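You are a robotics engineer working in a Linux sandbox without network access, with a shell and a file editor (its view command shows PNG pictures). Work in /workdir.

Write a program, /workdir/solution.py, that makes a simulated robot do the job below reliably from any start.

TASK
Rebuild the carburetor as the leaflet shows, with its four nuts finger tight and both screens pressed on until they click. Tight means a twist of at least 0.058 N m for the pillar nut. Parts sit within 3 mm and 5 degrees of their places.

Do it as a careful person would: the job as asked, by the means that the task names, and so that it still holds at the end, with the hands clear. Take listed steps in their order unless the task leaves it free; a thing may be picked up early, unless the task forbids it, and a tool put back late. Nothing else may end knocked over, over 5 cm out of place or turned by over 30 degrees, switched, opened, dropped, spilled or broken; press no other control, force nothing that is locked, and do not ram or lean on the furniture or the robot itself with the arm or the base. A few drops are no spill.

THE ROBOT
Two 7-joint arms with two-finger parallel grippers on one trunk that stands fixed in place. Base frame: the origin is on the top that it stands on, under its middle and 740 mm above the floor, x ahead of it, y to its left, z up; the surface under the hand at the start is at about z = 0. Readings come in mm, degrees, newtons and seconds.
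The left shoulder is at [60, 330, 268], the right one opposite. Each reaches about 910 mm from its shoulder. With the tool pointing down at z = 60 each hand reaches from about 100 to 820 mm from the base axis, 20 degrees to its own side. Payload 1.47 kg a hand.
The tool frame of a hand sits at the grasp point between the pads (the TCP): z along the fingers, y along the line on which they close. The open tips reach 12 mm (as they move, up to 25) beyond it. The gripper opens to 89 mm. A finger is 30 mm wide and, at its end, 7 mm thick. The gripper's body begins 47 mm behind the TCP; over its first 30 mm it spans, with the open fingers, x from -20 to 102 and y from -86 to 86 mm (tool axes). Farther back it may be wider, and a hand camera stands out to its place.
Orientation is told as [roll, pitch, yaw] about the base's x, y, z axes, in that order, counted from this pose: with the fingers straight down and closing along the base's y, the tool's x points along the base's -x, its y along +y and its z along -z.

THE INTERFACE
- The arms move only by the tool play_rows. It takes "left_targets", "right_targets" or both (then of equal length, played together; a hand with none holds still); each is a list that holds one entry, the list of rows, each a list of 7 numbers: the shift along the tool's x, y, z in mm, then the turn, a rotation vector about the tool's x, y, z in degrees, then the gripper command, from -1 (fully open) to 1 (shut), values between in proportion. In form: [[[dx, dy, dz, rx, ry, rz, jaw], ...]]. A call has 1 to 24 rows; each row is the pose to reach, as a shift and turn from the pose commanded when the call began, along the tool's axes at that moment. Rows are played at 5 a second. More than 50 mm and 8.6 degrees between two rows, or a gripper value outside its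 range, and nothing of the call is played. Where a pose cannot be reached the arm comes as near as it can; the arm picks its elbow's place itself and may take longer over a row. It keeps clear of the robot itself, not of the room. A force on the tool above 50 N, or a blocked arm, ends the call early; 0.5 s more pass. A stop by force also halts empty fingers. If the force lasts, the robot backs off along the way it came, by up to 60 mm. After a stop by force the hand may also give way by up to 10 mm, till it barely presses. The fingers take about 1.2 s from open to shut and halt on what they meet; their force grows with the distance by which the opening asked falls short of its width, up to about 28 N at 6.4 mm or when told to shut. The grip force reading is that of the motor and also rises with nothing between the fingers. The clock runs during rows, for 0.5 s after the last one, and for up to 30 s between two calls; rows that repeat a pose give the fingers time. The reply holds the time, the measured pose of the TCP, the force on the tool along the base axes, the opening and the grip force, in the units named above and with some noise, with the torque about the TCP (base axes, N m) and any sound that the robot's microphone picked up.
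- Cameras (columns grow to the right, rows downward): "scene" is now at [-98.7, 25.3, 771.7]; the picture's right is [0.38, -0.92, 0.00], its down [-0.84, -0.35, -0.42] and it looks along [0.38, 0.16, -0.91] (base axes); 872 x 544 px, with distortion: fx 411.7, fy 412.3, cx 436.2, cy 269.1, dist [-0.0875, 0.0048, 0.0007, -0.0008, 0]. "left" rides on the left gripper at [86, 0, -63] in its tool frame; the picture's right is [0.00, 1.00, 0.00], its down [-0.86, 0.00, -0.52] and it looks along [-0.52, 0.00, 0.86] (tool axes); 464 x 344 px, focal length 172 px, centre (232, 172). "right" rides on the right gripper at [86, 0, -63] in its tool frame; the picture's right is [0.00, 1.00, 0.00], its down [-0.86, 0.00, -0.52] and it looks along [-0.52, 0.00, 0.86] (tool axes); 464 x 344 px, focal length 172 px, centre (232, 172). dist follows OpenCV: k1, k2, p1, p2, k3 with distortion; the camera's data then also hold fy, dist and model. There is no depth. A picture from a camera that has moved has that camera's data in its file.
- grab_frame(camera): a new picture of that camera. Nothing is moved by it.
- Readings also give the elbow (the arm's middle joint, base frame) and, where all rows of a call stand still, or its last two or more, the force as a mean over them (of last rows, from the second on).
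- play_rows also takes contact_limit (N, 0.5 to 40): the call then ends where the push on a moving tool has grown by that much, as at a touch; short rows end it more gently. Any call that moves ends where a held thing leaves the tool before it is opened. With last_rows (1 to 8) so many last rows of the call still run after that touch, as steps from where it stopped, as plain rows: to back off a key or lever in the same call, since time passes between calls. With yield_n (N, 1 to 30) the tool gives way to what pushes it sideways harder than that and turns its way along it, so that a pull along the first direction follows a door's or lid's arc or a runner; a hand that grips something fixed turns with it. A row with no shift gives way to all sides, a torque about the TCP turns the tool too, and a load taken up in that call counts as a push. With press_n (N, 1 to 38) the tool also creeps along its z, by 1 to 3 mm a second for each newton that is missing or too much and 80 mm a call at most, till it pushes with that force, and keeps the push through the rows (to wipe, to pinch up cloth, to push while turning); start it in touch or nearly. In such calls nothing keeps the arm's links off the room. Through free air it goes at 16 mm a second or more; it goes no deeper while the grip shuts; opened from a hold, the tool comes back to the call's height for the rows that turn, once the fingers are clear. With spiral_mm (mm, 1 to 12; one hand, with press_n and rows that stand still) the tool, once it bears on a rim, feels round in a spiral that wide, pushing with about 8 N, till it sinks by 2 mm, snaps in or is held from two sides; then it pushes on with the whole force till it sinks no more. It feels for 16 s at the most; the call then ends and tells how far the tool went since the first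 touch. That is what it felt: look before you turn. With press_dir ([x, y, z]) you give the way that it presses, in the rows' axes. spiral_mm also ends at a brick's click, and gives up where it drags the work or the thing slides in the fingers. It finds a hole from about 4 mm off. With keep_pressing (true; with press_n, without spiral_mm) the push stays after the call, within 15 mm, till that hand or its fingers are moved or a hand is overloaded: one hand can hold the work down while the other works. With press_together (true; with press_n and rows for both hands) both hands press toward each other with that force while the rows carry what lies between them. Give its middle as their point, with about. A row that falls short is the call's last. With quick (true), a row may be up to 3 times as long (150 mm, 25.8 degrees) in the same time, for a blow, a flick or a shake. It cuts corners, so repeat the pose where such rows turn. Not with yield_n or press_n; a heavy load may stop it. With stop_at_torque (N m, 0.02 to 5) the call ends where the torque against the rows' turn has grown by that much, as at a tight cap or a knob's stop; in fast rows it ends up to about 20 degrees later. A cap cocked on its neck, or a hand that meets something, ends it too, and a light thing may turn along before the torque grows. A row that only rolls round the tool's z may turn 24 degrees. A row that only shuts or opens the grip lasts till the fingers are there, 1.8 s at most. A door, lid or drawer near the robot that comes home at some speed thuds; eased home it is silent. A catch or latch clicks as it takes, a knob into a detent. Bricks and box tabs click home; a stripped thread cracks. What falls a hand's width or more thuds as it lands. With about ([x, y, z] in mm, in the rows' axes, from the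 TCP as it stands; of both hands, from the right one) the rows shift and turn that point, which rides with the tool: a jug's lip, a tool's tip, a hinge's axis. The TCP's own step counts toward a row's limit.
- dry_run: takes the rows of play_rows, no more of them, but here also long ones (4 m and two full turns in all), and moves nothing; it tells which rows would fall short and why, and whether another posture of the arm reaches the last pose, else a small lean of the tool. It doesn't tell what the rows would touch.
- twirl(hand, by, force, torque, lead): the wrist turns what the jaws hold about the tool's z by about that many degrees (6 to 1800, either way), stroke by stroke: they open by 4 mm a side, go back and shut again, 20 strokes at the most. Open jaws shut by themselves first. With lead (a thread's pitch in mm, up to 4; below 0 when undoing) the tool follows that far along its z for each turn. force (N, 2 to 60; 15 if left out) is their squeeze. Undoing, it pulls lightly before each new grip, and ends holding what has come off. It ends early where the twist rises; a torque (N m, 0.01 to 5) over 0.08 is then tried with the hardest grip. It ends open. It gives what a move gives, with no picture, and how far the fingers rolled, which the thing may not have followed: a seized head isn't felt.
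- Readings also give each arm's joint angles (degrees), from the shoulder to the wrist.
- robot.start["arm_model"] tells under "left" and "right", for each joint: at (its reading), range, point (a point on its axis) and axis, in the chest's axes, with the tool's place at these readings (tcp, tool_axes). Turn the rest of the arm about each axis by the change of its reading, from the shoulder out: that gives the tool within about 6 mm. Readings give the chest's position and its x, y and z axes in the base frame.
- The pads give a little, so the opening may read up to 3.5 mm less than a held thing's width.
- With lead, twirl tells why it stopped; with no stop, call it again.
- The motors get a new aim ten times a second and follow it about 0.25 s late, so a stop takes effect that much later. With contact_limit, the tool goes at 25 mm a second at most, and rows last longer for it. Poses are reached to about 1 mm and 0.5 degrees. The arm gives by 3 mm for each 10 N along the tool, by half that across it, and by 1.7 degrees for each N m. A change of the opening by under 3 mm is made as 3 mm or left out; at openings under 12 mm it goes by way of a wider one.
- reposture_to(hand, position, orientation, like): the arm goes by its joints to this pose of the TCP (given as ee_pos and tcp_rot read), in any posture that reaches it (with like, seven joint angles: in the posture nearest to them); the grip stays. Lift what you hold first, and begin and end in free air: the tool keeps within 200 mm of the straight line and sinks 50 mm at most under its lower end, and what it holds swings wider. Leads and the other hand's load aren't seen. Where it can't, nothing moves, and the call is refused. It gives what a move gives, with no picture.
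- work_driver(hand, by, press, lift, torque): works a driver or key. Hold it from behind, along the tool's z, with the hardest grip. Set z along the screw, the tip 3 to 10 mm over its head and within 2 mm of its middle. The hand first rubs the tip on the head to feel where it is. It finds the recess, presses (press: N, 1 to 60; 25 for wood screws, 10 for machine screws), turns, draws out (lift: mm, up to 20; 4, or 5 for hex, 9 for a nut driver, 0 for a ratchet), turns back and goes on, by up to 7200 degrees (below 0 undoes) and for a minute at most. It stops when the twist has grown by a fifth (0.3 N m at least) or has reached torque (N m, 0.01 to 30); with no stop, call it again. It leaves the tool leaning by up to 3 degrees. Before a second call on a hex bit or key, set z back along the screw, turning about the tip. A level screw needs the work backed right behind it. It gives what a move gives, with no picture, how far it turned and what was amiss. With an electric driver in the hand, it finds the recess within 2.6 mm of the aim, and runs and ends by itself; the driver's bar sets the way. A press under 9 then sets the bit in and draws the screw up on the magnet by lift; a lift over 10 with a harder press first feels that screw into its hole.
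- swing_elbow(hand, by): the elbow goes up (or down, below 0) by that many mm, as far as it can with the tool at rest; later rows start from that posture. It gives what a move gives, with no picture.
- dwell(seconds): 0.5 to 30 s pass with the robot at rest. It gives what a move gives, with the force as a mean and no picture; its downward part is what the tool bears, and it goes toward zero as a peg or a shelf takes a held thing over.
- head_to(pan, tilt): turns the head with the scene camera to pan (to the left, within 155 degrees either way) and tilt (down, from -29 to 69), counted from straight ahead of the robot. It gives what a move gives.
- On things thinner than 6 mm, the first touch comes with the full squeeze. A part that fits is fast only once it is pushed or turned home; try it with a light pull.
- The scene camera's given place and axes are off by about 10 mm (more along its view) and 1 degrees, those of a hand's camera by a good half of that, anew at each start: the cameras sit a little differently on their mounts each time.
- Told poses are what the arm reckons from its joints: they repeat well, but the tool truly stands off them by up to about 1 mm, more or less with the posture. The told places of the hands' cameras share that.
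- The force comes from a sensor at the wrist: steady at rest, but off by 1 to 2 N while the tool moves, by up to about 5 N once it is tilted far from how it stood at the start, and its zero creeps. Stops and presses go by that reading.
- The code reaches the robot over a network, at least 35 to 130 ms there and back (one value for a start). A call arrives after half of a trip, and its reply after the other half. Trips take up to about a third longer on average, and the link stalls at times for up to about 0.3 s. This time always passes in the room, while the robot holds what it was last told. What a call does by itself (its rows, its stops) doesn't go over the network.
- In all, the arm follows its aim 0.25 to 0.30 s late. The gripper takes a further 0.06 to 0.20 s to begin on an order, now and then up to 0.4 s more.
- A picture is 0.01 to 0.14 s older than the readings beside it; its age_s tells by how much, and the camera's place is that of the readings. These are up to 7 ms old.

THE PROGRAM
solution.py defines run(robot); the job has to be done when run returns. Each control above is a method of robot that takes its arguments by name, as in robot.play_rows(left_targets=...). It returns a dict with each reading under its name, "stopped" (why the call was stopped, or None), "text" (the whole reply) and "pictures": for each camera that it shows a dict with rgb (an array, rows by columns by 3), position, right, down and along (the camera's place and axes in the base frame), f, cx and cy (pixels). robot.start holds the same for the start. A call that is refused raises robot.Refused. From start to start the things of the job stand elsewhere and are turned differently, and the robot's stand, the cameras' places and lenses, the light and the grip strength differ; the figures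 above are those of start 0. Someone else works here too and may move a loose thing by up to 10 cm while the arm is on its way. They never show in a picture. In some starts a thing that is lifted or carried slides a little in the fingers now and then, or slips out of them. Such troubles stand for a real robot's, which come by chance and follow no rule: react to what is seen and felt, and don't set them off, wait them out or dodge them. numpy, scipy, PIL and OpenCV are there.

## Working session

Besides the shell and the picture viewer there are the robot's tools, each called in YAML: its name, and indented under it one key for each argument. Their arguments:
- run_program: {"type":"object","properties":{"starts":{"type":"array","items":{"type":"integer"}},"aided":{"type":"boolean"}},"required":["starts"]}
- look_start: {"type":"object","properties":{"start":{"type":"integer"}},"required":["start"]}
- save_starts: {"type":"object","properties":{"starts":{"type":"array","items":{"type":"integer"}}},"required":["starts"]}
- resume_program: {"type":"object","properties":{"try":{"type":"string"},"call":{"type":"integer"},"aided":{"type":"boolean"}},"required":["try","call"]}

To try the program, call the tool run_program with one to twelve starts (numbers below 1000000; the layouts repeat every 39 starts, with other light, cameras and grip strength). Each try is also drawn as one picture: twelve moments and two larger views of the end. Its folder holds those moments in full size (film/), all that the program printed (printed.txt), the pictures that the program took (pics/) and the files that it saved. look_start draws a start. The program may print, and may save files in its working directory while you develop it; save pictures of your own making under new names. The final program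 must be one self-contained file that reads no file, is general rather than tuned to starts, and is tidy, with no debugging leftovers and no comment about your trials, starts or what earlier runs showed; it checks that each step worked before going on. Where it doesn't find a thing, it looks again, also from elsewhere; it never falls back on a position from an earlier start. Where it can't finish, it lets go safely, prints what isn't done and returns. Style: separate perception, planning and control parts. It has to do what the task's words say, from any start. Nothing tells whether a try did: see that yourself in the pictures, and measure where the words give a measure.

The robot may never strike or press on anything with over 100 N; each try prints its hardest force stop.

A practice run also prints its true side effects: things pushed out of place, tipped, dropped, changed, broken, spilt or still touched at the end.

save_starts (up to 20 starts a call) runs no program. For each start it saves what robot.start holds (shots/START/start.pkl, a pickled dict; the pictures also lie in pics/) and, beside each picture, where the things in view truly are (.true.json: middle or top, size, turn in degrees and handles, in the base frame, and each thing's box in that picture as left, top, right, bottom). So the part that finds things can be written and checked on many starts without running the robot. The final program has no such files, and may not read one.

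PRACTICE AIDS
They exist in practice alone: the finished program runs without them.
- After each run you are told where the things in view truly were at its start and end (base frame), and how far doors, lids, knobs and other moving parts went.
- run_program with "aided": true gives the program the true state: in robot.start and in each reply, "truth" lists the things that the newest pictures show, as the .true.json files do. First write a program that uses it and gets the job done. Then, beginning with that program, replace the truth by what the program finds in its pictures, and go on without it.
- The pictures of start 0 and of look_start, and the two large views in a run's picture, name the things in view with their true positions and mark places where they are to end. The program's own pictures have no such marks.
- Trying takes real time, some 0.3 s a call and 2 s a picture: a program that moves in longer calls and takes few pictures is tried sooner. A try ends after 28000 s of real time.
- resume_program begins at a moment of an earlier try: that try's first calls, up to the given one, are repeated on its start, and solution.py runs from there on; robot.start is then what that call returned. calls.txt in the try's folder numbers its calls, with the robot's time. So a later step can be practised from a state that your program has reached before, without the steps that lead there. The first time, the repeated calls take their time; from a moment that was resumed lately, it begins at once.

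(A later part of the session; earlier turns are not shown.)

```bash
cd /workdir/dev; cat p3_view.py
```

```text
# ======================================================================================
# Perception
# ======================================================================================

class View:
    """One picture with the pose of its camera, and of the hand that carries it."""

    def __init__(self, picture, camera, tool=None, gap=0.0):
        self.camera, self.tool, self.gap = camera, tool, gap
        self.focal = np.array([picture["f"], picture.get("fy", picture["f"])])
        self.centre = np.array([picture["cx"], picture["cy"]]) - 0.5
        self.lens = np.array([[self.focal[0], 0, self.centre[0]], [0, self.focal[1], self.centre[1]], [0, 0, 1]])
        rgb = np.ascontiguousarray(picture["rgb"])
        if "dist" in picture:
            rgb = cv2.undistort(rgb, self.lens, np.asarray(picture["dist"], float))
        self.size = np.array(rgb.shape[1::-1])
        self.tone = cv2.GaussianBlur(np.log(rgb.astype(np.float32) + TONE_FLOOR), (0, 0), 0.6)
        self.grain = edge_field(self.tone)
        self.screens = []
        if tool is not None:
            self.screens = [(inverse(tool), box) for box in finger_boxes(gap)]

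    def pixels(self, in_camera):
        return in_camera[..., :2] / np.maximum(in_camera[..., 2:], 1.0) * self.focal + self.centre

    def project(self, points):
        return self.pixels(carry(inverse(self.camera), points))

    def shows(self, points, border=4):
        """Which points lie in the picture with nothing known in front of them."""
        uv = self.project(points)
        good = ((uv > border) & (uv < self.size - 1 - border)).all(-1)
        for to_box, box in self.screens:
            good &= ~box.blocks(carry(to_box, self.camera[:3, 3]), carry(to_box, points))
        return good

    def detail(self, points):
        """The pixels a square mm with which level ground at some points shows; 0 where it is hidden or far aside."""
        local, height = carry(inverse(self.camera), points), self.camera[2, 3] - points[..., 2]
        steep = height > 0.55 * np.linalg.norm(local, axis=-1)
        return self.shows(points, 8) * steep * self.focal[0] ** 2 * height / np.maximum(local[..., 2], 10) ** 3

    def outline(self, shape, pose):
        """The visible edge samples of a shape, with their pixels and the normals there."""
        edges = shape.seen_from(carry(inverse(pose), self.camera[:3, 3]))
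        edges = edges[self.shows(carry(pose, edges[:, :3]))]
        uv = self.project(carry(pose, edges[:, :3]))
        along = unit(self.project(carry(pose, edges[:, :3] + 0.1 * edges[:, 3:6])) - uv)
        return edges, uv, along[:, ::-1] * [-1, 1]

    def match(self, shape, pose, reach):
        """For each visible edge sample, the picture's best edge within reach pixels across it."""
        edges, uv, normal = self.outline(shape, pose)
        if not len(edges):
            return np.zeros((0, 3)), np.zeros((0, 2)), np.zeros((0, 2)), np.zeros(0)
        offsets = np.arange(-reach - 0.5, reach + 0.51, 0.25)
        across = uv[:, None] + normal[:, None] * offsets[:, None]
        beside = normal[:, None, ::-1] * [1, -1]
        profile = sum(sample(self.tone, across + k * beside, cv2.INTER_CUBIC) for k in (-0.8, 0, 0.8)) / 3
        step, offsets = profile[:, 4:] - profile[:, :-4], offsets[2:-2]
        strength = np.sqrt((step ** 2).mean(-1))
        strength[step.mean(-1) * edges[:, 6:] < 0] = 0
        peak = np.zeros_like(strength, bool)
        peak[:, 1:-1] = (strength[:, 1:-1] >= strength[:, :-2]) & (strength[:, 1:-1] > strength[:, 2:])
        best = (peak * strength * np.exp(-(offsets / reach) ** 2)).argmax(1)
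        rows = np.flatnonzero(peak[np.arange(len(best)), best])
        left, middle, right = (strength[rows, best[rows] + k] for k in (-1, 0, 1))
        offset = offsets[best[rows]] + 0.125 * (left - right) / (left - 2 * middle + right)
        weight = middle ** 2 / (middle ** 2 + (2 * FAINT_EDGE) ** 2)
        return edges[rows, :3], uv[rows] + normal[rows] * offset[:, None], normal[rows], weight


TONE_FLOOR = 30.0
FAINT_EDGE = 0.025


def sample(image, uv, how=cv2.INTER_LINEAR):
    """The image's values at a two-dimensional table of pixels."""
    return cv2.remap(image, uv.astype(np.float32), None, how, borderMode=cv2.BORDER_REPLICATE)


def edge_field(tone, faint=FAINT_EDGE):
    """Each pixel's edge direction as a doubled angle, of length near 1 on a clear edge."""
    gx, gy = (cv2.Sobel(tone, cv2.CV_32F, *order, scale=1 / 8) for order in ((1, 0), (0, 1)))
    xx, yy, xy = (gx * gx).mean(-1), (gy * gy).mean(-1), (gx * gy).mean(-1)
    return np.dstack([xx - yy, 2 * xy]) / (xx + yy + faint ** 2)[..., None]


def doubled(normal):
    return np.stack([normal[..., 0] ** 2 - normal[..., 1] ** 2, 2 * normal[..., 0] * normal[..., 1]], -1)


def support(views, shape, pose, shifts=np.zeros((1, 3))):
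    """How well the pictures' edges bear out a shape, up to 1, for each of some shifts of its pose."""
    total, count = np.zeros(len(shifts)), 0
    for view in views:
        edges, _, normal = view.outline(shape, pose)
        if len(edges):
            uv = view.project(carry(pose, edges[:, :3]) + shifts[:, None])
            total += (sample(view.grain, uv) * doubled(normal)).sum((1, 2))
            count += len(edges)
    return total / max(count, 0.25 * len(shape.edges) * len(views), 1)


def align(views, shape, placed, spread, reaches, found=None):
    """Fits unknowns with the given spreads to the edges; placed(x, view) gives the poses of camera and shape.

    found may tell for each view where the shape shows in it to begin with.
    """
    spread = np.asarray(spread, float)
    x, free = np.zeros(len(spread)), np.flatnonzero(spread)

    def misses(x):
        parts = []
        for view, (points, uv, normal, _) in zip(views, matches):
            camera, pose = placed(x, view)
            parts.append(((view.pixels(carry(inverse(camera) @ pose, points)) - uv) * normal).sum(1))
        return np.concatenate(parts)

    for reach in reaches:
        found = found or [view.camera @ inverse(placed(x, view)[0]) @ placed(x, view)[1] for view in views]
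        matches, found = [view.match(shape, pose, reach) for view, pose in zip(views, found)], None
        weight, miss = np.concatenate([m[3] for m in matches]), misses(x)
        slope = np.stack([(misses(x + 0.01 * np.eye(len(x))[k]) - miss) / 0.01 for k in free], 1)
        step = np.zeros(len(free))
        for _ in range(6 * bool(len(miss))):
            scale = max(0.45, reach / 4, np.median(np.abs(miss + slope @ step)))
            w = weight / (scale ** 2 + (miss + slope @ step) ** 2) / 4
            normal_matrix = slope.T @ (slope * w[:, None]) + np.diag(spread[free] ** -2.0)
            step = -np.linalg.solve(normal_matrix, slope.T @ (w * miss) + x[free] / spread[free] ** 2)
        x[free] += step
    return x


def refine(views, shape, pose, spread, reaches=(3, 2, 1.5, 1.5)):
    """The pose near the given one that fits the pictures best."""
    return nudged(pose, align(views, shape, lambda x, view: (view.camera, nudged(pose, x)), spread, reaches))


def search(views, shape, pose, reach, pitch=1.0, yaws=(0,)):
    """The best supported pose within a level reach of the given one, and its support."""
    steps = np.arange(-round(reach / pitch), round(reach / pitch) + 1) * pitch
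    shifts = np.stack(np.meshgrid(steps, steps, [0.0]), -1).reshape(-1, 3)
    pivot = shift(*carry(pose, shape.bounds.middle))
    turned = [pivot @ turn(z=yaw) @ inverse(pivot) @ pose for yaw in yaws]
    scores = np.array([support(views, shape, trial, shifts) for trial in turned])
    i, j = np.unravel_index(scores.argmax(), scores.shape)
    return shift(*shifts[j]) @ turned[i], scores[i, j]


class Chart:
    """A grid on a level plane, onto which pictures are laid."""

    def __init__(self, low, high, pitch, size=None):
        self.low, self.pitch = np.array(low, float), pitch
        self.size = size or tuple(5 * int(n / 5 + 1) for n in (np.array(high) - self.low) / pitch)

    def points(self, z=0.0):
        x, y = np.meshgrid(*(self.low[k] + self.pitch * np.arange(self.size[k]) for k in (0, 1)))
        return np.stack([x, y, np.full_like(x, z)], -1)

    def lay(self, view, image, z):
        """An image of that view as it falls on the plane at height z."""
        plane = np.array([[self.pitch, 0, self.low[0]], [0, self.pitch, self.low[1]], [0, 0, z], [0, 0, 1]])
        return cv2.warpPerspective(image, view.lens @ (inverse(view.camera) @ plane)[:3], self.size,
                                   flags=cv2.INTER_LINEAR | cv2.WARP_INVERSE_MAP, borderMode=cv2.BORDER_REPLICATE)

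    def response(self, grain, edges, yaw=0.0):
        """The support of level edges, turned by yaw, for their origin at each grid point."""
        spin = turn(z=yaw)
        cells = np.round(carry(spin, edges[:, :3])[:, :2] / self.pitch).astype(int)
        half = np.abs(cells).max()
        kernel = np.zeros((2 * half + 1, 2 * half + 1, 2), np.float32)
        np.add.at(kernel, (cells[:, 1] + half, cells[:, 0] + half), -doubled(carry(spin, edges[:, 3:6])) / len(edges))
        return sum(cv2.filter2D(grain[..., k], -1, kernel[..., k], borderType=cv2.BORDER_CONSTANT) for k in (0, 1))

    def peaks(self, score, count, spacing):
        """The highest separate maxima, as level places with their cells."""
        score, found = score.copy(), []
        for _ in range(count):
            row, column = np.unravel_index(score.argmax(), score.shape)
            found.append((self.low + self.pitch * np.array([column, row]), (row, column)))
            cv2.circle(score, (int(column), int(row)), round(spacing / self.pitch), -9.0, -1)
        return found


def spot_body(view):
    """The body's most likely pose in one picture, and its support."""
    chart = Chart((50, -500), (750, 900), 2.0)
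    grain = edge_field(cv2.GaussianBlur(chart.lay(view, view.tone, DECK), (0, 0), 0.8), 0.04)
    grain *= view.shows(chart.points(DECK))[..., None]
    yaws = np.arange(-45, 46, 3)
    scores = np.array([chart.response(grain, BODY.edges, yaw) for yaw in yaws])
    (at, cell), = chart.peaks(scores.max(0), 1, 20)
    pose = shift(*at, DECK) @ turn(z=yaws[scores[:, cell[0], cell[1]].argmax()])
    pose = refine([view], BODY, pose, (8, 8, 10, 0, 0, 3), (5, 4, 3, 2, 1.5))
    seen = len(view.outline(BODY, pose)[0]) / len(BODY.edges)
    return pose, support([view], BODY, pose)[0] * min(1.0, seen / 0.7)


def calibrate(views, body):
    """The place of a hand's camera in the tool frame, the body's pose, and how well the two fit the views."""
    def placed(x, view):
        return view.tool @ mount(x), nudged(body, [x[6], x[7], 0, 0, 0, x[8]])

    def mount(x):
        return shift(*x[:3]) @ CAMERA_MOUNT @ turn(*x[3:6])

    found = []
    for view in views:
        starts = [search([view], BODY, raised(body, up), 27, 1.5, (-2, 0, 2)) for up in (-10, 0, 10)]
        found.append(refine([view], BODY, max(starts, key=lambda start: start[1])[0], (4, 4, 8, 1, 1, 2), (4, 3, 2)))
    x = align(views, BODY, placed, (8, 8, 8, 1, 1, 1, 15, 15, 3), (2, 3, 2, 1.5, 1.5), found)
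    for view in views:
        view.camera = view.tool @ mount(x)
    body = placed(x, views[0])[1]
    return mount(x), body, support(views, BODY, body)[0]


def best_views(views, point, count=5):
    detail = np.array([view.detail(np.array([point], float))[0] for view in views])
    return [views[k] for k in np.argsort(-detail)[:count] if detail[k] > 0.2 * detail.max()]


class Overlay:
    """Many views laid over each other on a level plane: what lies at its height adds up, the rest is blurred."""

    def __init__(self, views, chart):
        self.chart, self.patches = chart, []
        self.weight, coarse = np.full(chart.size[::-1], 0.05, np.float32), chart.points(22)[2::5, 2::5]
        for view in views:
            detail = cv2.erode(np.minimum(view.detail(coarse), 1).astype(np.float32), np.ones((3, 3)))
            x, y, width, height = cv2.boundingRect((detail > 0.12).astype(np.uint8))
            if width:
                patch = Chart(chart.low + 5 * chart.pitch * np.array([x, y]), None, chart.pitch, (5 * width, 5 * height))
                weight = np.kron(detail[y:y + height, x:x + width], np.ones((5, 5), np.float32))
                cells = np.s_[5 * y:5 * (y + height), 5 * x:5 * (x + width)]
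                self.patches.append((view, patch, cells, weight))
                self.weight[cells] += weight

    def mean(self, z, measure=lambda grain: grain):
        total = np.zeros((*self.weight.shape, 2), np.float32)
        for view, patch, cells, weight in self.patches:
            total[cells] += measure(edge_field(patch.lay(view, view.tone, z))) * weight[..., None]
        return total / self.weight[..., None]

    def outlines(self, edges, level, period, allowed, count):
        """The level poses at which some edges at that height show best."""
        reach, grain = np.linalg.norm(edges[:, :2], axis=1).max(), self.mean(level)
        score, turned = np.full(allowed.shape, -1, np.float32), np.zeros(allowed.shape)
        for yaw in np.arange(0, period, 220 / reach) if period else (0,):
            response = np.where(allowed, self.chart.response(grain, edges, yaw), -1)
            score, turned = np.maximum(score, response), np.where(response > score, yaw, turned)
        return [shift(*at) @ turn(z=turned[cell]) for at, cell in self.chart.peaks(score, count, 20) if allowed[cell]]

    def standing(self, kind, allowed, count):
        """The poses at which a kind of thing most likely stands."""
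        edges = kind.shape.edges[(np.abs(kind.shape.edges[:, 2] - kind.level) < 2) & (kind.shape.edges[:, 5] == 0)]
        period = kind.period * (kind.shape.radius > 30)
        return [raised(pose, kind.stands_at)
                for pose in self.outlines(edges, kind.level + kind.stands_at, period, allowed, count)]

    def lying(self, shape, rest, allowed, count):
        """The poses at which a shape most likely lies in that resting pose."""
        edges = shape.seen_from(carry(inverse(rest), 500 * UP))
        points, tangents = carry(rest, edges[:, :3]), edges[:, 3:6] @ rest[:3, :3].T
        edges = np.c_[points, unit(tangents * [1, 1, 0])][np.abs(tangents[:, 2]) < 0.6]
        return [pose @ rest for pose in self.outlines(edges, np.median(edges[:, 2]), 180, allowed, count)]

    def clutter(self, allowed, count, z=22.0):
        """The places, with a measure, where edges run in all directions as they do round a small thing."""
        def crossing(grain):
            size = 4.5 / self.chart.pitch
            strength = cv2.GaussianBlur(np.linalg.norm(grain, axis=-1), (0, 0), size)
            spare = strength - np.linalg.norm(cv2.GaussianBlur(grain, (0, 0), size), axis=-1)
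            return np.sqrt(np.maximum(spare, 0))[..., None]

        score = self.mean(z, crossing)[..., 0] ** 2
        score *= allowed & (score >= cv2.dilate(score, np.ones((5, 5))))
        return [(at, score[cell]) for at, cell in self.chart.peaks(score, count, 14) if score[cell] > 0]


def colour(views, points):
    """The median brightness, warmth (red over blue) and redness (red over green) at some points."""
    tones = np.vstack([sample(view.tone, view.project(points)[None])[0] - view.white for view in views])
    return np.median(np.c_[tones.mean(1), tones[:, 0] - tones[:, 2], tones[:, 0] - tones[:, 1]], axis=0)


def examine(views, shape, pose, reach, yaws):
    """The pose near the given one at which a shape fits the views best, and its support."""
    if reach > 4:
        pose, _ = search(views, shape, pose, reach, 1.5, yaws[::2])
    pose, _ = search(views, shape, pose, 2, 1.0, yaws)
    pose = refine(views, shape, pose, (2, 2, 0.7, 0, 0, 4 * (len(yaws) > 1)), (2, 1.5))
    return pose, support(views, shape, pose)[0]


def trial_yaws(kind):
    """The turns worth trying on a thing's proposed pose."""
    if kind in (COVER, JET_BLOCK, NUT_BLOCK, FLOAT):
        return range(-6, 7, 2)
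    return range(0, kind.period or 1, 4 if kind is TRUMPET else 10)


def has_its_colour(views, kind, pose):
    warmth = colour(views, carry(pose, [(0, 0, kind.level - down) for down in (3, 6, 9)]))[1]
    return {"brass": warmth > 0.33, "steel": warmth < 0.4}.get(kind.metal, True)


def covered(things, points, margin):
    """Which level places lie in or near some things."""
    hit = np.zeros(points.shape[:-1], bool)
    for thing in things:
        near = np.linalg.norm(points[..., :2] - thing.pose[:2, 3], axis=-1) < thing.shape.span + margin
        probes = points[near] * [1, 1, 0] + [0, 0, 5]
        hit[near] |= (thing.distance(probes) < margin) | (np.linalg.norm(probes - thing.pose[:3, 3], axis=-1) < 18 * (
            thing.kind in LARGE_KINDS))
    return hit


def take_stock(views, low, high, is_bench, wanted, known=()):
    """The things that the views show on the bench between two corners; wanted tells how many of each kind."""
    found, overlay = [], Overlay(views, Chart(low, high, 2.0))
    points = overlay.chart.points()
    free = is_bench(points) & ~covered(known, points, 8)
    for kind in (kind for kind in LARGE_KINDS if wanted.get(kind)):
        fits = []
        for pose in overlay.standing(kind, free, wanted[kind] + 2):
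            close = best_views(views, carry(pose, (0, 0, kind.level)), 6)
            if close:
                fits.append((*examine(close, kind.shape, pose, 5, trial_yaws(kind))[::-1], kind))
        chosen = choose(fits, wanted, 0.45, 30)
        free &= ~covered(chosen, points, 8)
        found += chosen
    if not any(wanted.get(kind) for kind in SMALL_KINDS):
        return found

    overlay = Overlay(views, Chart(low, high, 1.25))
    points, others = overlay.chart.points(), [*known, *found]
    free = is_bench(points) & ~covered([thing for thing in others if thing.kind is not JET_BLOCK], points, 4)
    rack = covered([thing for thing in others if thing.kind is JET_BLOCK], points, 2)
    spots = [at for at, _ in overlay.clutter(free & ~rack, 4 + sum(wanted.get(kind, 0) for kind in SMALL_KINDS))]
    for kind in (kind for kind in SMALL_KINDS if wanted.get(kind)):
        allowed = free if kind is EMULSION else free & ~rack
        spots = [pose[:2, 3] for pose in overlay.standing(kind, allowed, wanted[kind] + 2)] + spots
    fits, tried = [], []
    for at in spots:
        close = best_views(views, (*at, 25), 6)
        if close and all(np.linalg.norm(at - other) > 3 for other in tried):
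            tried.append(at)
            in_rack = covered([thing for thing in others if thing.kind is JET_BLOCK], np.array([[*at, 0]]), 2)[0]
            for kind in [EMULSION] if in_rack else SMALL_KINDS:
                pose, score = examine(close, kind.shape, shift(*at, kind.stands_at * in_rack), 6, trial_yaws(kind))
                if has_its_colour(close, kind, pose):
                    fits.append((score, pose, kind))
    return found + choose(fits, wanted, 0.3, 14)


def choose(fits, wanted, least, spacing):
    """The best supported fits that lie apart, as things, and of each kind no more than are wanted."""
    chosen, taken = [], []
    for score, pose, kind in sorted(fits, key=lambda fit: -fit[0]):
        if score > least and all(apart(pose, other) > spacing for other in taken):
            taken.append(pose)
            if sum(thing.kind is kind for thing in chosen) < wanted.get(kind, 0):
                chosen.append(Thing(kind.shape, pose, kind))
                chosen[-1].score = score
            else:
                note("  spare", kind.name, score, pose[:2, 3])
    return chosen


def find_leaflet(views, body):
    """The pose of the leaflet that leans behind the body."""
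    foot = body @ shift(238, -35, -DECK)
    close = [view for y in (195, -195) for view in best_views(views, carry(foot, (0, y, 0)), 4)]
    starts = [search(close, LEAFLET, foot @ turn(z=yaw) @ LEAFLET_LEAN, 60, 2) for yaw in np.arange(-3, 3.1, 1)]
    return refine(close, LEAFLET, max(starts, key=lambda start: start[1])[0], (3, 3, 3, 0, 2, 2))


def locate(view, part, reach=6):
    """The pose near its known one at which a close view shows a part, or None."""
    yaws = range(-6, 7, 2) if part.kind.period or not part.upright else (0,)
    pose, _ = search([view], part.shape, part.pose, reach, 1.0, yaws)
    pose = refine([view], part.shape, pose, (2, 2, 0, 0, 0, 4 * (len(yaws) > 1)), (2, 1.5))
    score = support([view], part.shape, pose)[0]
    note(" seen", pose[:3, 3] - part.pose[:3, 3], wrap(heading(pose) - heading(part.pose)), score)
    return pose if score > (0.22 if part.kind in SMALL_KINDS else 0.4) else None


def locate_in_hand(view, shape, held, turns):
    """The pose in the tool frame at which a view shows a held part, which may have slid, and its support."""
    def placed(x, view):
        return view.camera, view.tool @ shift(*x[:3]) @ pad @ turn(y=x[3]) @ inverse(pad) @ held @ turn(z=x[4])

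    pad = shift(z=tip_reach(view.gap) - 6)
    pose = placed(align([view], shape, placed, (1, 0.6, 0.3, 0.3, 2 * turns), (2, 1.5)), view)[1]
    return inverse(view.tool) @ pose, support([view], shape, pose)[0]


def deck_white(views, body):
    """The tone of the body's bare top face, against which a camera's colours are told."""
    return np.median(np.vstack([sample(view.tone, view.project(carry(body, BARE_DECK))[None])[0] for view in views]), 0)
```

```bash
cd /workdir/dev; cat p4_plan.py
```

```text
# ======================================================================================
# Planning
# ======================================================================================

def about_z(a):
    c, s, o = np.cos(a), np.sin(a), np.zeros_like(a)
    return np.stack([c, -s, o, s, c, o, o, o, o + 1], -1).reshape(*np.shape(a), 3, 3)


def about_y(a):
    c, s, o = np.cos(a), np.sin(a), np.zeros_like(a)
    return np.stack([c, o, s, o, o + 1, o, -s, o, c], -1).reshape(*np.shape(a), 3, 3)


def strain(margin, ample, least):
    """A cost that is 0 where a margin is ample, 1 where it is least and endless below that."""
    return np.where(margin < least, np.inf, (np.maximum(ample - margin, 0) / (ample - least)) ** 2)


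class Chain:
    """The kinematics of a seven-joint arm whose joint axes are upright and level by turns."""

    def __init__(self, model, chest):
        points, axes = np.array(model["point"], float), unit(np.array(model["axis"], float))
        tool = pose_of(model["tcp"], np.array(model["tool_axes"]).T)
        for k in reversed(range(7)):
            undo = shift(*points[k]) @ turn(*(-model["at"][k] * axes[k])) @ shift(*-points[k])
            points[k:], axes[k:], tool = carry(undo, points[k:]), axes[k:] @ undo[:3, :3].T, undo @ tool
        self.limits, self.signs = np.array(model["range"], float), np.sign(axes.sum(1))
        self.shoulder, self.tool_axes = points[0] + chest, tool[:3, :3]
        self.upper, self.fore, self.hand = points[3] - points[0], points[4] - points[3], tool[:3, 3] - points[4]

    def bones(self, postures):
        """The elbow, the forearm's knee, the wrist and the flange for each posture."""
        q = np.radians(postures * self.signs).T
        upper = about_z(q[0]) @ about_y(q[1]) @ about_z(q[2])
        fore = upper @ about_y(q[3])
        hand = fore @ about_z(q[4]) @ about_y(q[5])
        elbow = self.shoulder + upper @ self.upper
        wrist = elbow + fore @ self.fore
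        return elbow, elbow + fore @ (self.fore * [1, 0, 0.3]), wrist, wrist + hand @ (self.hand * [1, 0, 0.2])

    def postures(self, pose):
        """Joint angles that bring the tool to a pose, for many angles of the last joint."""
        last = np.radians(np.arange(-171.0, 172, 3))
        hand = pose[:3, :3] @ self.tool_axes.T @ about_z(-last)
        to_wrist = pose[:3, 3] - hand @ self.hand - self.shoulder
        upper, fore = np.linalg.norm(self.upper), np.linalg.norm(self.fore)
        found = []
        with np.errstate(invalid="ignore", divide="ignore"):
            bend = np.arccos(((to_wrist ** 2).sum(1) - upper ** 2 - fore ** 2) / (2 * upper * fore))
            bend += np.arctan2(*self.upper[::2]) - np.arctan2(*self.fore[::2])
            way, way_in_fore = unit(to_wrist), unit(self.upper @ about_y(bend) + self.fore)
            hinge = hand[:, :, 1]
            along = (way * hinge).sum(1, keepdims=True)
            first = unit(way - along * hinge)
            cosine = way_in_fore[:, 2:] / np.sqrt(1 - along ** 2)
            for side in (1, -1):
                z = cosine * first + side * np.sqrt(1 - cosine ** 2) * np.cross(hinge, first)
                y = unit(np.cross(z, way)) * np.sign(way_in_fore[:, :1])
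                forearm = np.stack([np.cross(y, z), y, z], -1)
                u, w = forearm @ about_y(-bend), np.swapaxes(forearm, 1, 2) @ hand
                s = np.where(u[:, 2, 0] < 0, 1, -1)
                found.append(np.c_[np.arctan2(s * u[:, 1, 2], s * u[:, 0, 2]), s * np.arccos(u[:, 2, 2]),
                                   np.arctan2(s * u[:, 2, 1], -s * u[:, 2, 0]), bend,
                                   np.arctan2(-w[:, 0, 1], w[:, 1, 1]), np.arctan2(-w[:, 2, 0], w[:, 2, 2]), last])
        found = np.degrees(np.vstack(found)) * self.signs
        return found[((found > self.limits[:, 0]) & (found < self.limits[:, 1])).all(1)]

    def awkwardness(self, postures):
        """A cost for joints near their limits, an outstretched arm and an elbow that hangs sideways."""
        elbow, _, wrist, _ = self.bones(postures)
        margins = np.minimum(postures - self.limits[:, 0], self.limits[:, 1] - postures)
        cost = 2 * strain(margins, np.array([20, 15, 15, 13, 15, 15, 30]), 3.5).sum(1)
        cost += 3 * strain(postures[:, 3], 55, 28) + 3 * strain(-np.abs(postures[:, 4]), -50, -100)
        normal = unit(np.cross(elbow - self.shoulder, wrist - self.shoulder))
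        sag = np.degrees(np.arcsin(np.abs(normal[:, 2])))
        return np.where(elbow[:, 2] < self.shoulder[2] + 20, np.inf, cost + 4 * strain(-sag, 0, -45))

    def bearing(self, pose):
        return np.degrees(np.arctan2(*(pose[:2, 3] - self.shoulder[:2])[::-1]))

    def radius(self, pose):
        return np.linalg.norm(pose[:2, 3] - self.shoulder[:2])

    def place(self, radius, bearing, z):
        return np.r_[self.shoulder[:2] + carry(turn(z=bearing), (radius, 0, 0))[:2], z]


class Room:
    """Where things are, and what the arms must keep clear of."""

    def __init__(self, chains, body):
        pole = [Drum(52, 0, 60), Box((-60, -27, 0), (30, 27, 340)), Box((-160, -35, 300), (10, 35, 850))]
        column = [Drum(64, 0, 15), Drum(54, 0, 200), Drum(62, 200, 330)]
        self.pole = Thing(Shape(pole), np.eye(4))
        self.columns = {chain: Thing(Shape(column), shift(*chain.shoulder[:2])) for chain in chains}
        self.idle_arms = {chain: Thing(Shape([Drum(128, 205, 620)]), shift(*chain.shoulder[:2])) for chain in chains}
        self.body = Thing(BODY_BLOCK, body)
        wall, next_station = Box((385, -2000, 0), (500, 2000, 1000)), Box((-90, -1400, 0), (400, -560, 190))
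        self.bench = Thing(Shape([wall, next_station, Box((-90, -620, 0), (400, -415, 75))]), raised(body, -DECK))
        self.leaflet = Thing(Shape([Box((0, -330, 0), (60, 330, 320))]), body @ shift(222, -35, -DECK) @ LEAFLET_LEAN)
        self.things = []

    def screens(self):
        """Boxes that hide what lies behind them, each with the way into its frame."""
        return [(inverse(self.body.pose), Box((-52, -74, -DECK), (92, 74, -3))),
                (np.eye(4), Box((-40, -25, 0), (28, 25, 330))),
                *((inverse(column.pose), Box((-45, -45, 0), (45, 45, 300))) for column in self.columns.values())]

    def is_bench(self, points):
        """Which level places a loose part may lie on."""
        local, places = carry(inverse(self.body.pose), points), points * [1, 1, 0] + [0, 0, 10]
        free = (local[..., 1] > -405) & (local[..., 0] < 360) & (points[..., 0] > 15)
        free &= (np.abs(local[..., 0] - 18) > 69) | (np.abs(local[..., 1]) > 89)
        free &= (local[..., 0] < 235) | (np.abs(carry(inverse(self.leaflet.pose), places)[..., 1]) > 205)
        for thing in [self.pole, *self.columns.values()]:
            free &= thing.distance(places) > 6
        return free

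    def bench_cells(self, middle, reach):
        """Places spread over the bench within a reach, or two, of a middle, at the height of a small part."""
        cells = Chart(middle - reach, middle + reach, 25).points(25).reshape(-1, 3)
        return cells[self.is_bench(cells) & (np.abs(cells[:, :2] - middle) <= reach).all(1)]

    def robot_itself(self, chain):
        return [self.pole, *self.columns.values(), *(idle for c, idle in self.idle_arms.items() if c is not chain)]

    def hand_cost(self, chain, poses, skin, ample=14.0, least=0.3, leave_out=None):
        """For each pose of a hand with that skin, a cost for the things that it comes near."""
        points = carry(poses, skin)
        cost = np.where(points[..., 2].min(1) < max(least, 0.6), np.inf, 0.0)
        itself = self.robot_itself(chain)
        for thing in [*itself, self.body, self.bench, self.leaflet, *self.things]:
            near = (thing.distance(poses[:, :3, 3]) < 165 + ample) & (cost < np.inf)
            if near.any() and thing is not leave_out:
                local = carry(inverse(thing.pose), points[near])
                near_points = np.linalg.norm(local, axis=-1) < thing.shape.span + ample + 8
                room = np.full(near_points.shape, np.inf)
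                for solid in thing.shape.solids:
                    room[near_points] = solid.distance(local[near_points])
                    cost[near] += 3 * strain(room.min(1) - 8 * (thing in itself), ample, least)
        return cost

    def cramped(self, chain, poses, skin):
        """Which poses leave the hand too little room for moving fast."""
        return self.hand_cost(chain, np.asarray(poses), skin, 15, 14) == np.inf

    def arm_cost(self, chain, postures, pose):
        """For each posture, a cost for what the arm's links come near, its own shoulder included."""
        bones = np.array(chain.bones(postures))
        points = np.concatenate([bones[:-1] + share * np.diff(bones, axis=0) for share in (0.25, 0.5, 0.75, 1)])
        others = [thing for thing in self.robot_itself(chain) if thing is not self.columns[chain]]
        room = np.min([thing.distance(points) for thing in [*others, self.body, self.bench, self.leaflet]], axis=(0, 1))
        room = np.minimum(room, points[..., 2].min(0) - 25)
        housing = chain.shoulder + about_z(np.radians(postures[:, 0] * chain.signs[0])) @ [0, 78 * chain.signs[0], 0]
        balls = [(bones[2], 50), (bones[3], 42), (carry(pose, (0, 0, -110)), 55), (carry(pose, (80, 0, -80)), 30)]
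        own = [self.columns[chain].distance(middle) - radius for middle, radius in balls[:2]]
        own += [np.linalg.norm(middle - housing, axis=1) - 52 - radius for middle, radius in balls]
        return 3 * strain(room, 110, 55) + 3 * strain(np.min(own, axis=0), 35, 2)

    def best_posture(self, chain, pose):
        """The best posture for a pose and its cost, which is endless if there is none."""
        postures = chain.postures(pose)
        cost = chain.awkwardness(postures)
        postures, cost = postures[cost < np.inf], cost[cost < np.inf]
        if not len(postures):
            return None, np.inf
        cost += self.arm_cost(chain, postures, pose)
        return postures[cost.argmin()], cost.min()


def effort(a, b, pitch, angle):
    """How many steps of that length or angle lead from one pose to another."""
    return max(np.linalg.norm(b[:3, 3] - a[:3, 3]) / pitch, np.linalg.norm(rotation_vector(b @ inverse(a))) / angle)


TALLEST_PART = 52.0


def plan_way(room, chain, start, posture, goal, goal_posture, skin, low=False):
    """Poses that swing round the arm's foot to a goal and rise where something is in the way.

    The hand turns the way that its last joint allows. A low way stays near the bench for as long as it can.
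    """
    sweep = wrap(chain.bearing(goal) - chain.bearing(start))
    swing = sweep - chain.signs[6] * (goal_posture[6] - posture[6])
    swing += wrap(heading(goal) - heading(start) - swing)
    unswung, radii, heights = turn(z=-swing) @ goal, (chain.radius(start), chain.radius(goal)), (start[2, 3], goal[2, 3])
    best = np.inf, None

    def height(share):
        from_top = share if heights[0] > heights[1] else 1 - share
        return min(heights) + (not low) * np.ptp(heights) * (1 - from_top ** 2)

    for detour, bulge in enumerate((0, 70, -70, 140, -140)):
        if best[0] <= 2 + detour:
            break
        length = np.hypot(abs(radii[1] - radii[0]) + 2 * abs(bulge), np.radians(sweep) * max(radii))
        shares = np.linspace(0, 1, 2 + int(max(length / 22, abs(swing) / 15, effort(start, unswung, np.inf, 12))))
        way = np.array([pose_of(
            chain.place(np.interp(s, (0, 1), radii) + bulge * np.sin(np.pi * s), chain.bearing(start) + s * sweep, height(s)),
            (turn(z=s * swing) @ between(start, unswung, s))[:3, :3]) for s in shares])
        way[:, 2, 3] += np.maximum(TALLEST_PART + 6 - carry(way, skin)[..., 2].min(1), 0)
        blocked = np.arange(len(way))
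        while len(blocked) and way[:, 2, 3].max() < 400:
            blocked = blocked[room.cramped(chain, way[blocked], skin)]
            way[blocked, 2, 3] += 18
        ticks = np.arange(len(way))
        way[:, 2, 3] = (way[:, 2, 3] - 35 * np.maximum(np.abs(ticks - ticks[:, None]) - 1, 0)).max(1)
        cost = max(min(room.best_posture(chain, pose)[1], 30) for pose in way[::2])
        cost += 50 * len(blocked) + detour + max(way[:, 2, 3].max() - max(*heights, 220), 0) / 40
        best = min(best, (cost, way), key=lambda pair: pair[0])
    return [*best[1], goal]


def thinned(way, count):
    return [way[k] for k in np.unique(np.linspace(0, len(way) - 1, count).round().astype(int))]


LOOKING_GAP = 30.0


def viewpoint(room, chain, pose):
    """The posture in which the hand can look from a pose, or None."""
    posture, cost = room.best_posture(chain, pose)
    return posture if cost < 2 and room.hand_cost(chain, pose[None], hand_skin(LOOKING_GAP), 40, 16)[0] < np.inf else None


def plan_calibration(room, chain):
    """Poses, with their postures, that show the body to a hand's camera from well apart."""
    middle, stops = room.body.pose @ shift(20), []
    for swing, along, aside, height in ((-120, -30, 0, 72), (-60, -10, 50, 95), (0, -40, -50, 80),
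                                        (60, 10, -20, 110), (120, -35, 45, 75)):
        pose = hand_at(*middle[:2, 3], DECK + height, chain.bearing(middle) + swing) @ shift(along, aside)
        for outward in (0, 20, -20, 40, -40):
            moved = nudged(pose, np.r_[outward * unit(middle[:2, 3] - chain.shoulder[:2]), 0, 0, 0, 0])
            posture = viewpoint(room, chain, moved)
            if posture is not None:
                stops.append((moved, posture))
                break
    return stops


def plan_survey(room, chains, view, cells, need, height=185.0, most=28):
    """For each arm, poses and postures that together show the cells with the needed pixels a square mm."""
    low, high = cells.min(0) - 60, cells.max(0) + 61
    places = [(x, y) for x in np.arange(max(low[0], 140), high[0], 60) for y in np.arange(low[1], high[1], 60)]
    poses = [hand_at(x, y, height, yaw) for x, y in places for yaw in range(0, 360, 45)]
    walls = [room.body, room.pole, *room.columns.values()]
    gains = np.zeros((len(poses), len(cells)), np.float32)
    for pose, gain in zip(poses, gains):
        camera = pose @ CAMERA_MOUNT
        points, way = carry(inverse(camera), cells), unit(camera[:3, 3] - cells)
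        uv = view.pixels(points)
        seen = np.flatnonzero(((uv > 25) & (uv < view.size - 25)).all(1) & (way[:, 2] > 0.66))
        rays = (cells[seen] + way[seen] * np.array([15, 40, 70, 100, 130, 170])[:, None, None]).reshape(-1, 3)
        seen = seen[np.min([wall.distance(rays) for wall in walls], axis=0).reshape(6, -1).min(0) > 3]
        gain[seen] = np.minimum(view.focal[0] ** 2 * (camera[2, 3] - cells[seen, 2]) / points[seen, 2] ** 3, need / 2.2)
    need, tours, worth = np.full(len(cells), need, np.float32), {chain: [] for chain in chains}, None
    while sum(map(len, tours.values())) < most:
        if worth is None:
            worth = np.minimum(gains, need).sum(1)
        k = worth.argmax()
        if worth[k] < max(0.3, 0.004 * len(cells)):
            break
        for chain in sorted(chains, key=lambda c: np.linalg.norm(poses[k][:2, 3] - c.shoulder[:2])):
            posture = viewpoint(room, chain, poses[k])
            if posture is not None and abs(posture[6]) < 140:
                tours[chain].append((poses[k], posture))
                need, worth = np.maximum(need - gains[k], 0), None
                break
        gains[k] = 0
        if worth is not None:
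            worth[k] = 0
    return tours


def in_short_order(stops, pose, posture):
    """The stops in an order that wastes little travel."""
    def length(order):
        way = [(pose, posture), *order]
        return sum(max(apart(a, b) / ROW_SHIFT, abs(p[6] - q[6]) / ROW_TURN) for (a, p), (b, q) in zip(way, way[1:]))

    while True:
        turned = [stops[:i] + stops[i:j][::-1] + stops[j:] for j in range(len(stops) + 1) for i in range(j - 1)]
        best = min(turned, key=length, default=stops)
        if length(best) > length(stops) - 0.1:
            return stops
        stops = best


@dataclass(frozen=True)
class Hold:
    """How a kind of part is held. Heights count from its foot."""
    width: float          # between the pads
    zone: tuple           # the heights between which the pads can bear on it
    tips: float           # the height of the fingertips when it is held from above
    yaws: tuple = tuple(range(0, 360, 15))
    floor: float = 0.0    # the fingertips must stay above this
    along: float = 0.0
    squeeze: float = 99.0


HOLDS = {CHOKE: Hold(37.5, (1, 25), 13),
         BOOSTER: Hold(37.5, (1, 23), 12, (0, 15, 30, 150, 165, 180, 195, 210, 330, 345)),
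         EMULSION: Hold(10, (34, 48), 32),
         JET: Hold(8, (15, 28), 16),
         FLOAT: Hold(28, (3, 27), 15, (0, 180)),
         SPRING: Hold(15, (1, 20), 10.5),
         PLUNGER: Hold(10.6, (26, 36), 26.5, floor=12),
         COVER: Hold(22, (7, 23), 9, (0, 180), floor=6, along=21),
         TRUMPET: Hold(48.5, (33, 36), 22, floor=5),
         NUT: Hold(12, (5, 46), 35, tuple(range(0, 360, 60))),
         SCREEN: Hold(56, (1, 11), 2.5, squeeze=4.5)}
SPARE_GAP = 13.0


@dataclass(frozen=True, eq=False)
class Seat:
    """Where a part goes on the body. The heights are those of its foot."""
    kind: Kind
    at: tuple
    home: float
    enters: float = 0.0   # where it meets the rim, or the studs
    hover: float = STUD_TOP + 9
    yaw: float = 0.0

    @property
    def let_go(self):
        """The height at which the hand lets go: at home, or where the fingertips come near the body."""
        return max(self.home, 1.5 - HOLDS[self.kind].tips)

    @property
    def deepest(self):
        """The height down to which the hand feels its way."""
        return self.let_go - 2.5 * (self.let_go == self.home)

    @property
    def deep_enough(self):
        return self.let_go + 2

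    def pose(self, body, z):
        return body @ shift(*self.at, z) @ turn(z=self.yaw)


FEELING_PATTERN = [np.eye(4), *(turn(z=a) @ shift(r) @ turn(z=-a) for r, angles in (
    (1.2, (0, 180, 60, 240, 120, 300)), (2.3, range(15, 360, 36))) for a in angles)]
BELL_TOP = COVER_THICK + 36
STEPS = [[Seat(CHOKE, at, -51) for at in BARRELS],
         [Seat(BOOSTER, at, -25) for at in BARRELS],
         [Seat(EMULSION, at, -49) for at in MAIN_WELLS],
         [Seat(JET, at, -29) for at in IDLE_WELLS],
         [Seat(FLOAT, CHAMBER, -35, yaw=90)],
         [Seat(SPRING, PUMP_WELL, -44)],
         [Seat(PLUNGER, PUMP_WELL, -24)],
         [Seat(COVER, (0, 0), 0, STUD_TOP, STUD_TOP + 14)],
         [Seat(TRUMPET, at, COVER_THICK, STUD_TOP, 33) for at in BARRELS],
         [Seat(NUT, at, COVER_THICK + FLANGE_THICK, STUD_TOP, 40) for at in STUDS],
         [Seat(SCREEN, at, BELL_TOP - 8, BELL_TOP, 66) for at in BARRELS]]


@dataclass(eq=False)
class Transfer:
    """One way to take a part from where it is to a goal."""
    cost: float
    chain: Chain
    part: Thing
    hold: Hold
    grip: np.ndarray      # the tool's pose in the part's frame
    pick_posture: np.ndarray
    goal: np.ndarray      # the part's pose at the end
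    goal_posture: np.ndarray


def grips_from_above(hold):
    """Poses of the tool in a part's frame, each with a cost."""
    return [(hand_at(hold.along, 0, hold.tips + tip_reach(hold.width), yaw), 0.0) for yaw in hold.yaws]


def slanted_grips(hold, yaws, slants, rests):
    """Grips that lean round the closing axis and keep the fingertips off the bench in each resting pose."""
    line = np.arange(hold.zone[0], hold.zone[1] + 0.1, 0.5)
    across, up = (grid.ravel() for grid in np.meshgrid(np.arange(-20, 20.1, 1), np.arange(-8, hold.zone[1] + 14, 1)))
    grips = []
    for yaw in yaws:
        for slant in slants:
            axes = hand_at(hold.along, 0, 0, yaw) @ turn(y=slant)
            tips = carry(shift(hold.along) @ turn(z=yaw), np.c_[across, 0 * up, up])
            corners = tips + np.array([-15.5, 15.5])[:, None, None] * axes[:3, 0]
            clear = (corners[..., 2].min(0) > hold.floor + 1.5) | (hold.floor == 0)
            for rest in rests:
                clear &= (carry(rest, corners)[..., 2].min(0) > 1.4) & ((rest @ axes)[2, 2] < -0.3)
            on_pad = (np.c_[0 * line + hold.along, 0 * line, line] - tips[:, None]) @ axes[:3, :3]
            bears = (np.abs(on_pad[..., 0]) < 14) & (on_pad[..., 2] < -1) & (on_pad[..., 2] > -24)
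            length = bears.sum(1) / 2
            margin = np.minimum(15 - np.abs(on_pad[..., 0]), -on_pad[..., 2]).max(1)
            cost = 2 * strain(length, min(10, np.ptp(line)), 1.5) + 2 * strain(margin, 7, 1.2) + abs(slant) / 40
            cost = np.where(clear, cost - up / 100 + np.abs(across) / 100, np.inf)
            for side in (across < -6, np.abs(across) <= 6, across > 6):
                k = np.where(side, cost, np.inf).argmin()
                if side[k] and cost[k] < np.inf:
                    grips.append((pose_of(tips[k], axes[:3, :3]) @ shift(z=-tip_reach(hold.width)), cost[k] + 0.5))
    return grips


def plan_transfers(room, chains, part, hold, grips, goals, most=24):
    """The ways to take a part to one of some poses, best first. chains gives a cost for the use of each arm."""
    skin, known, found = hand_skin(hold.width + SPARE_GAP), {}, []

    def reach(chain, pose, back):
        key = chain, (pose.round(2) + 0.0).tobytes()
        if key not in known:
            posture, cost = room.best_posture(chain, pose)
            if cost < np.inf:
                corridor = np.array([pose @ shift(z=-d) for d in (0, back / 2, back)])
                cost += room.hand_cost(chain, corridor, skin, leave_out=part).max()
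            if cost < np.inf:
                cost += room.best_posture(chain, corridor[-1])[1] / 2
            known[key] = posture, cost
        return known[key]

    for chain, extra in chains.items():
        picks = [(grip, cost, *reach(chain, part.pose @ grip, 80)) for grip, cost in grips]
        for grip, grip_cost, posture, cost in sorted(picks, key=lambda pick: pick[1] + pick[3])[:most]:
            for goal, goal_cost in goals if cost < np.inf else ():
                end_posture, end_cost = reach(chain, goal @ grip, 40)
                if end_cost < np.inf:
                    total = extra + grip_cost + cost + goal_cost + end_cost + abs(end_posture[6] - posture[6]) / 240
                    found.append(Transfer(total, chain, part, hold, grip, posture, goal, end_posture))
    return sorted(found, key=lambda transfer: transfer.cost)


def free_spots(room, part, near, count=4):
    """Open places on the bench, each with a cost, where a part can be put down and taken again from above."""
    cells = room.bench_cells(room.body.pose[:2, 3] + (0, 20), np.array([210, 380])) * [1, 1, 0] + [0, 0, 5]
    others = [room.body, room.pole, room.leaflet, room.bench, *(thing for thing in room.things if thing is not part)]
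    free = np.min([thing.distance(cells) - 45 * (thing.kind is None) for thing in others], axis=0) - part.shape.radius
    radii = np.array([np.linalg.norm(cells[:, :2] - chain.shoulder[:2], axis=1) for chain in room.columns])
    cost = 4 * strain(free, 45, 4) + 3 * strain(radii.min(0), 290, 230) + 3 * strain(-radii.min(0), -560, -660)
    cost += np.linalg.norm(cells[:, :2] - near, axis=1) / 200
    spots = []
    while len(spots) < count and cost.min() < np.inf:
        k = cost.argmin()
        spots.append((shift(*cells[k, :2]), cost[k]))
        cost[np.linalg.norm(cells - cells[k], axis=1) < 90] = np.inf
    return spots


def plan_move_aside(room, chains, part):
    """The ways to take an upright part that can't be had from above to an open spot."""
    hold = HOLDS[part.kind]
    grips = slanted_grips(hold, hold.yaws, (0, 15, -15, 28, -28, 40, -40), [np.eye(4)])
    goals = [(spot @ turn(z=yaw) @ shift(-hold.along), cost)
             for spot, cost in free_spots(room, part, part.pose[:2, 3]) for yaw in range(0, 360, 45)]
    return plan_transfers(room, chains, part, hold, grips, goals, 8)
```

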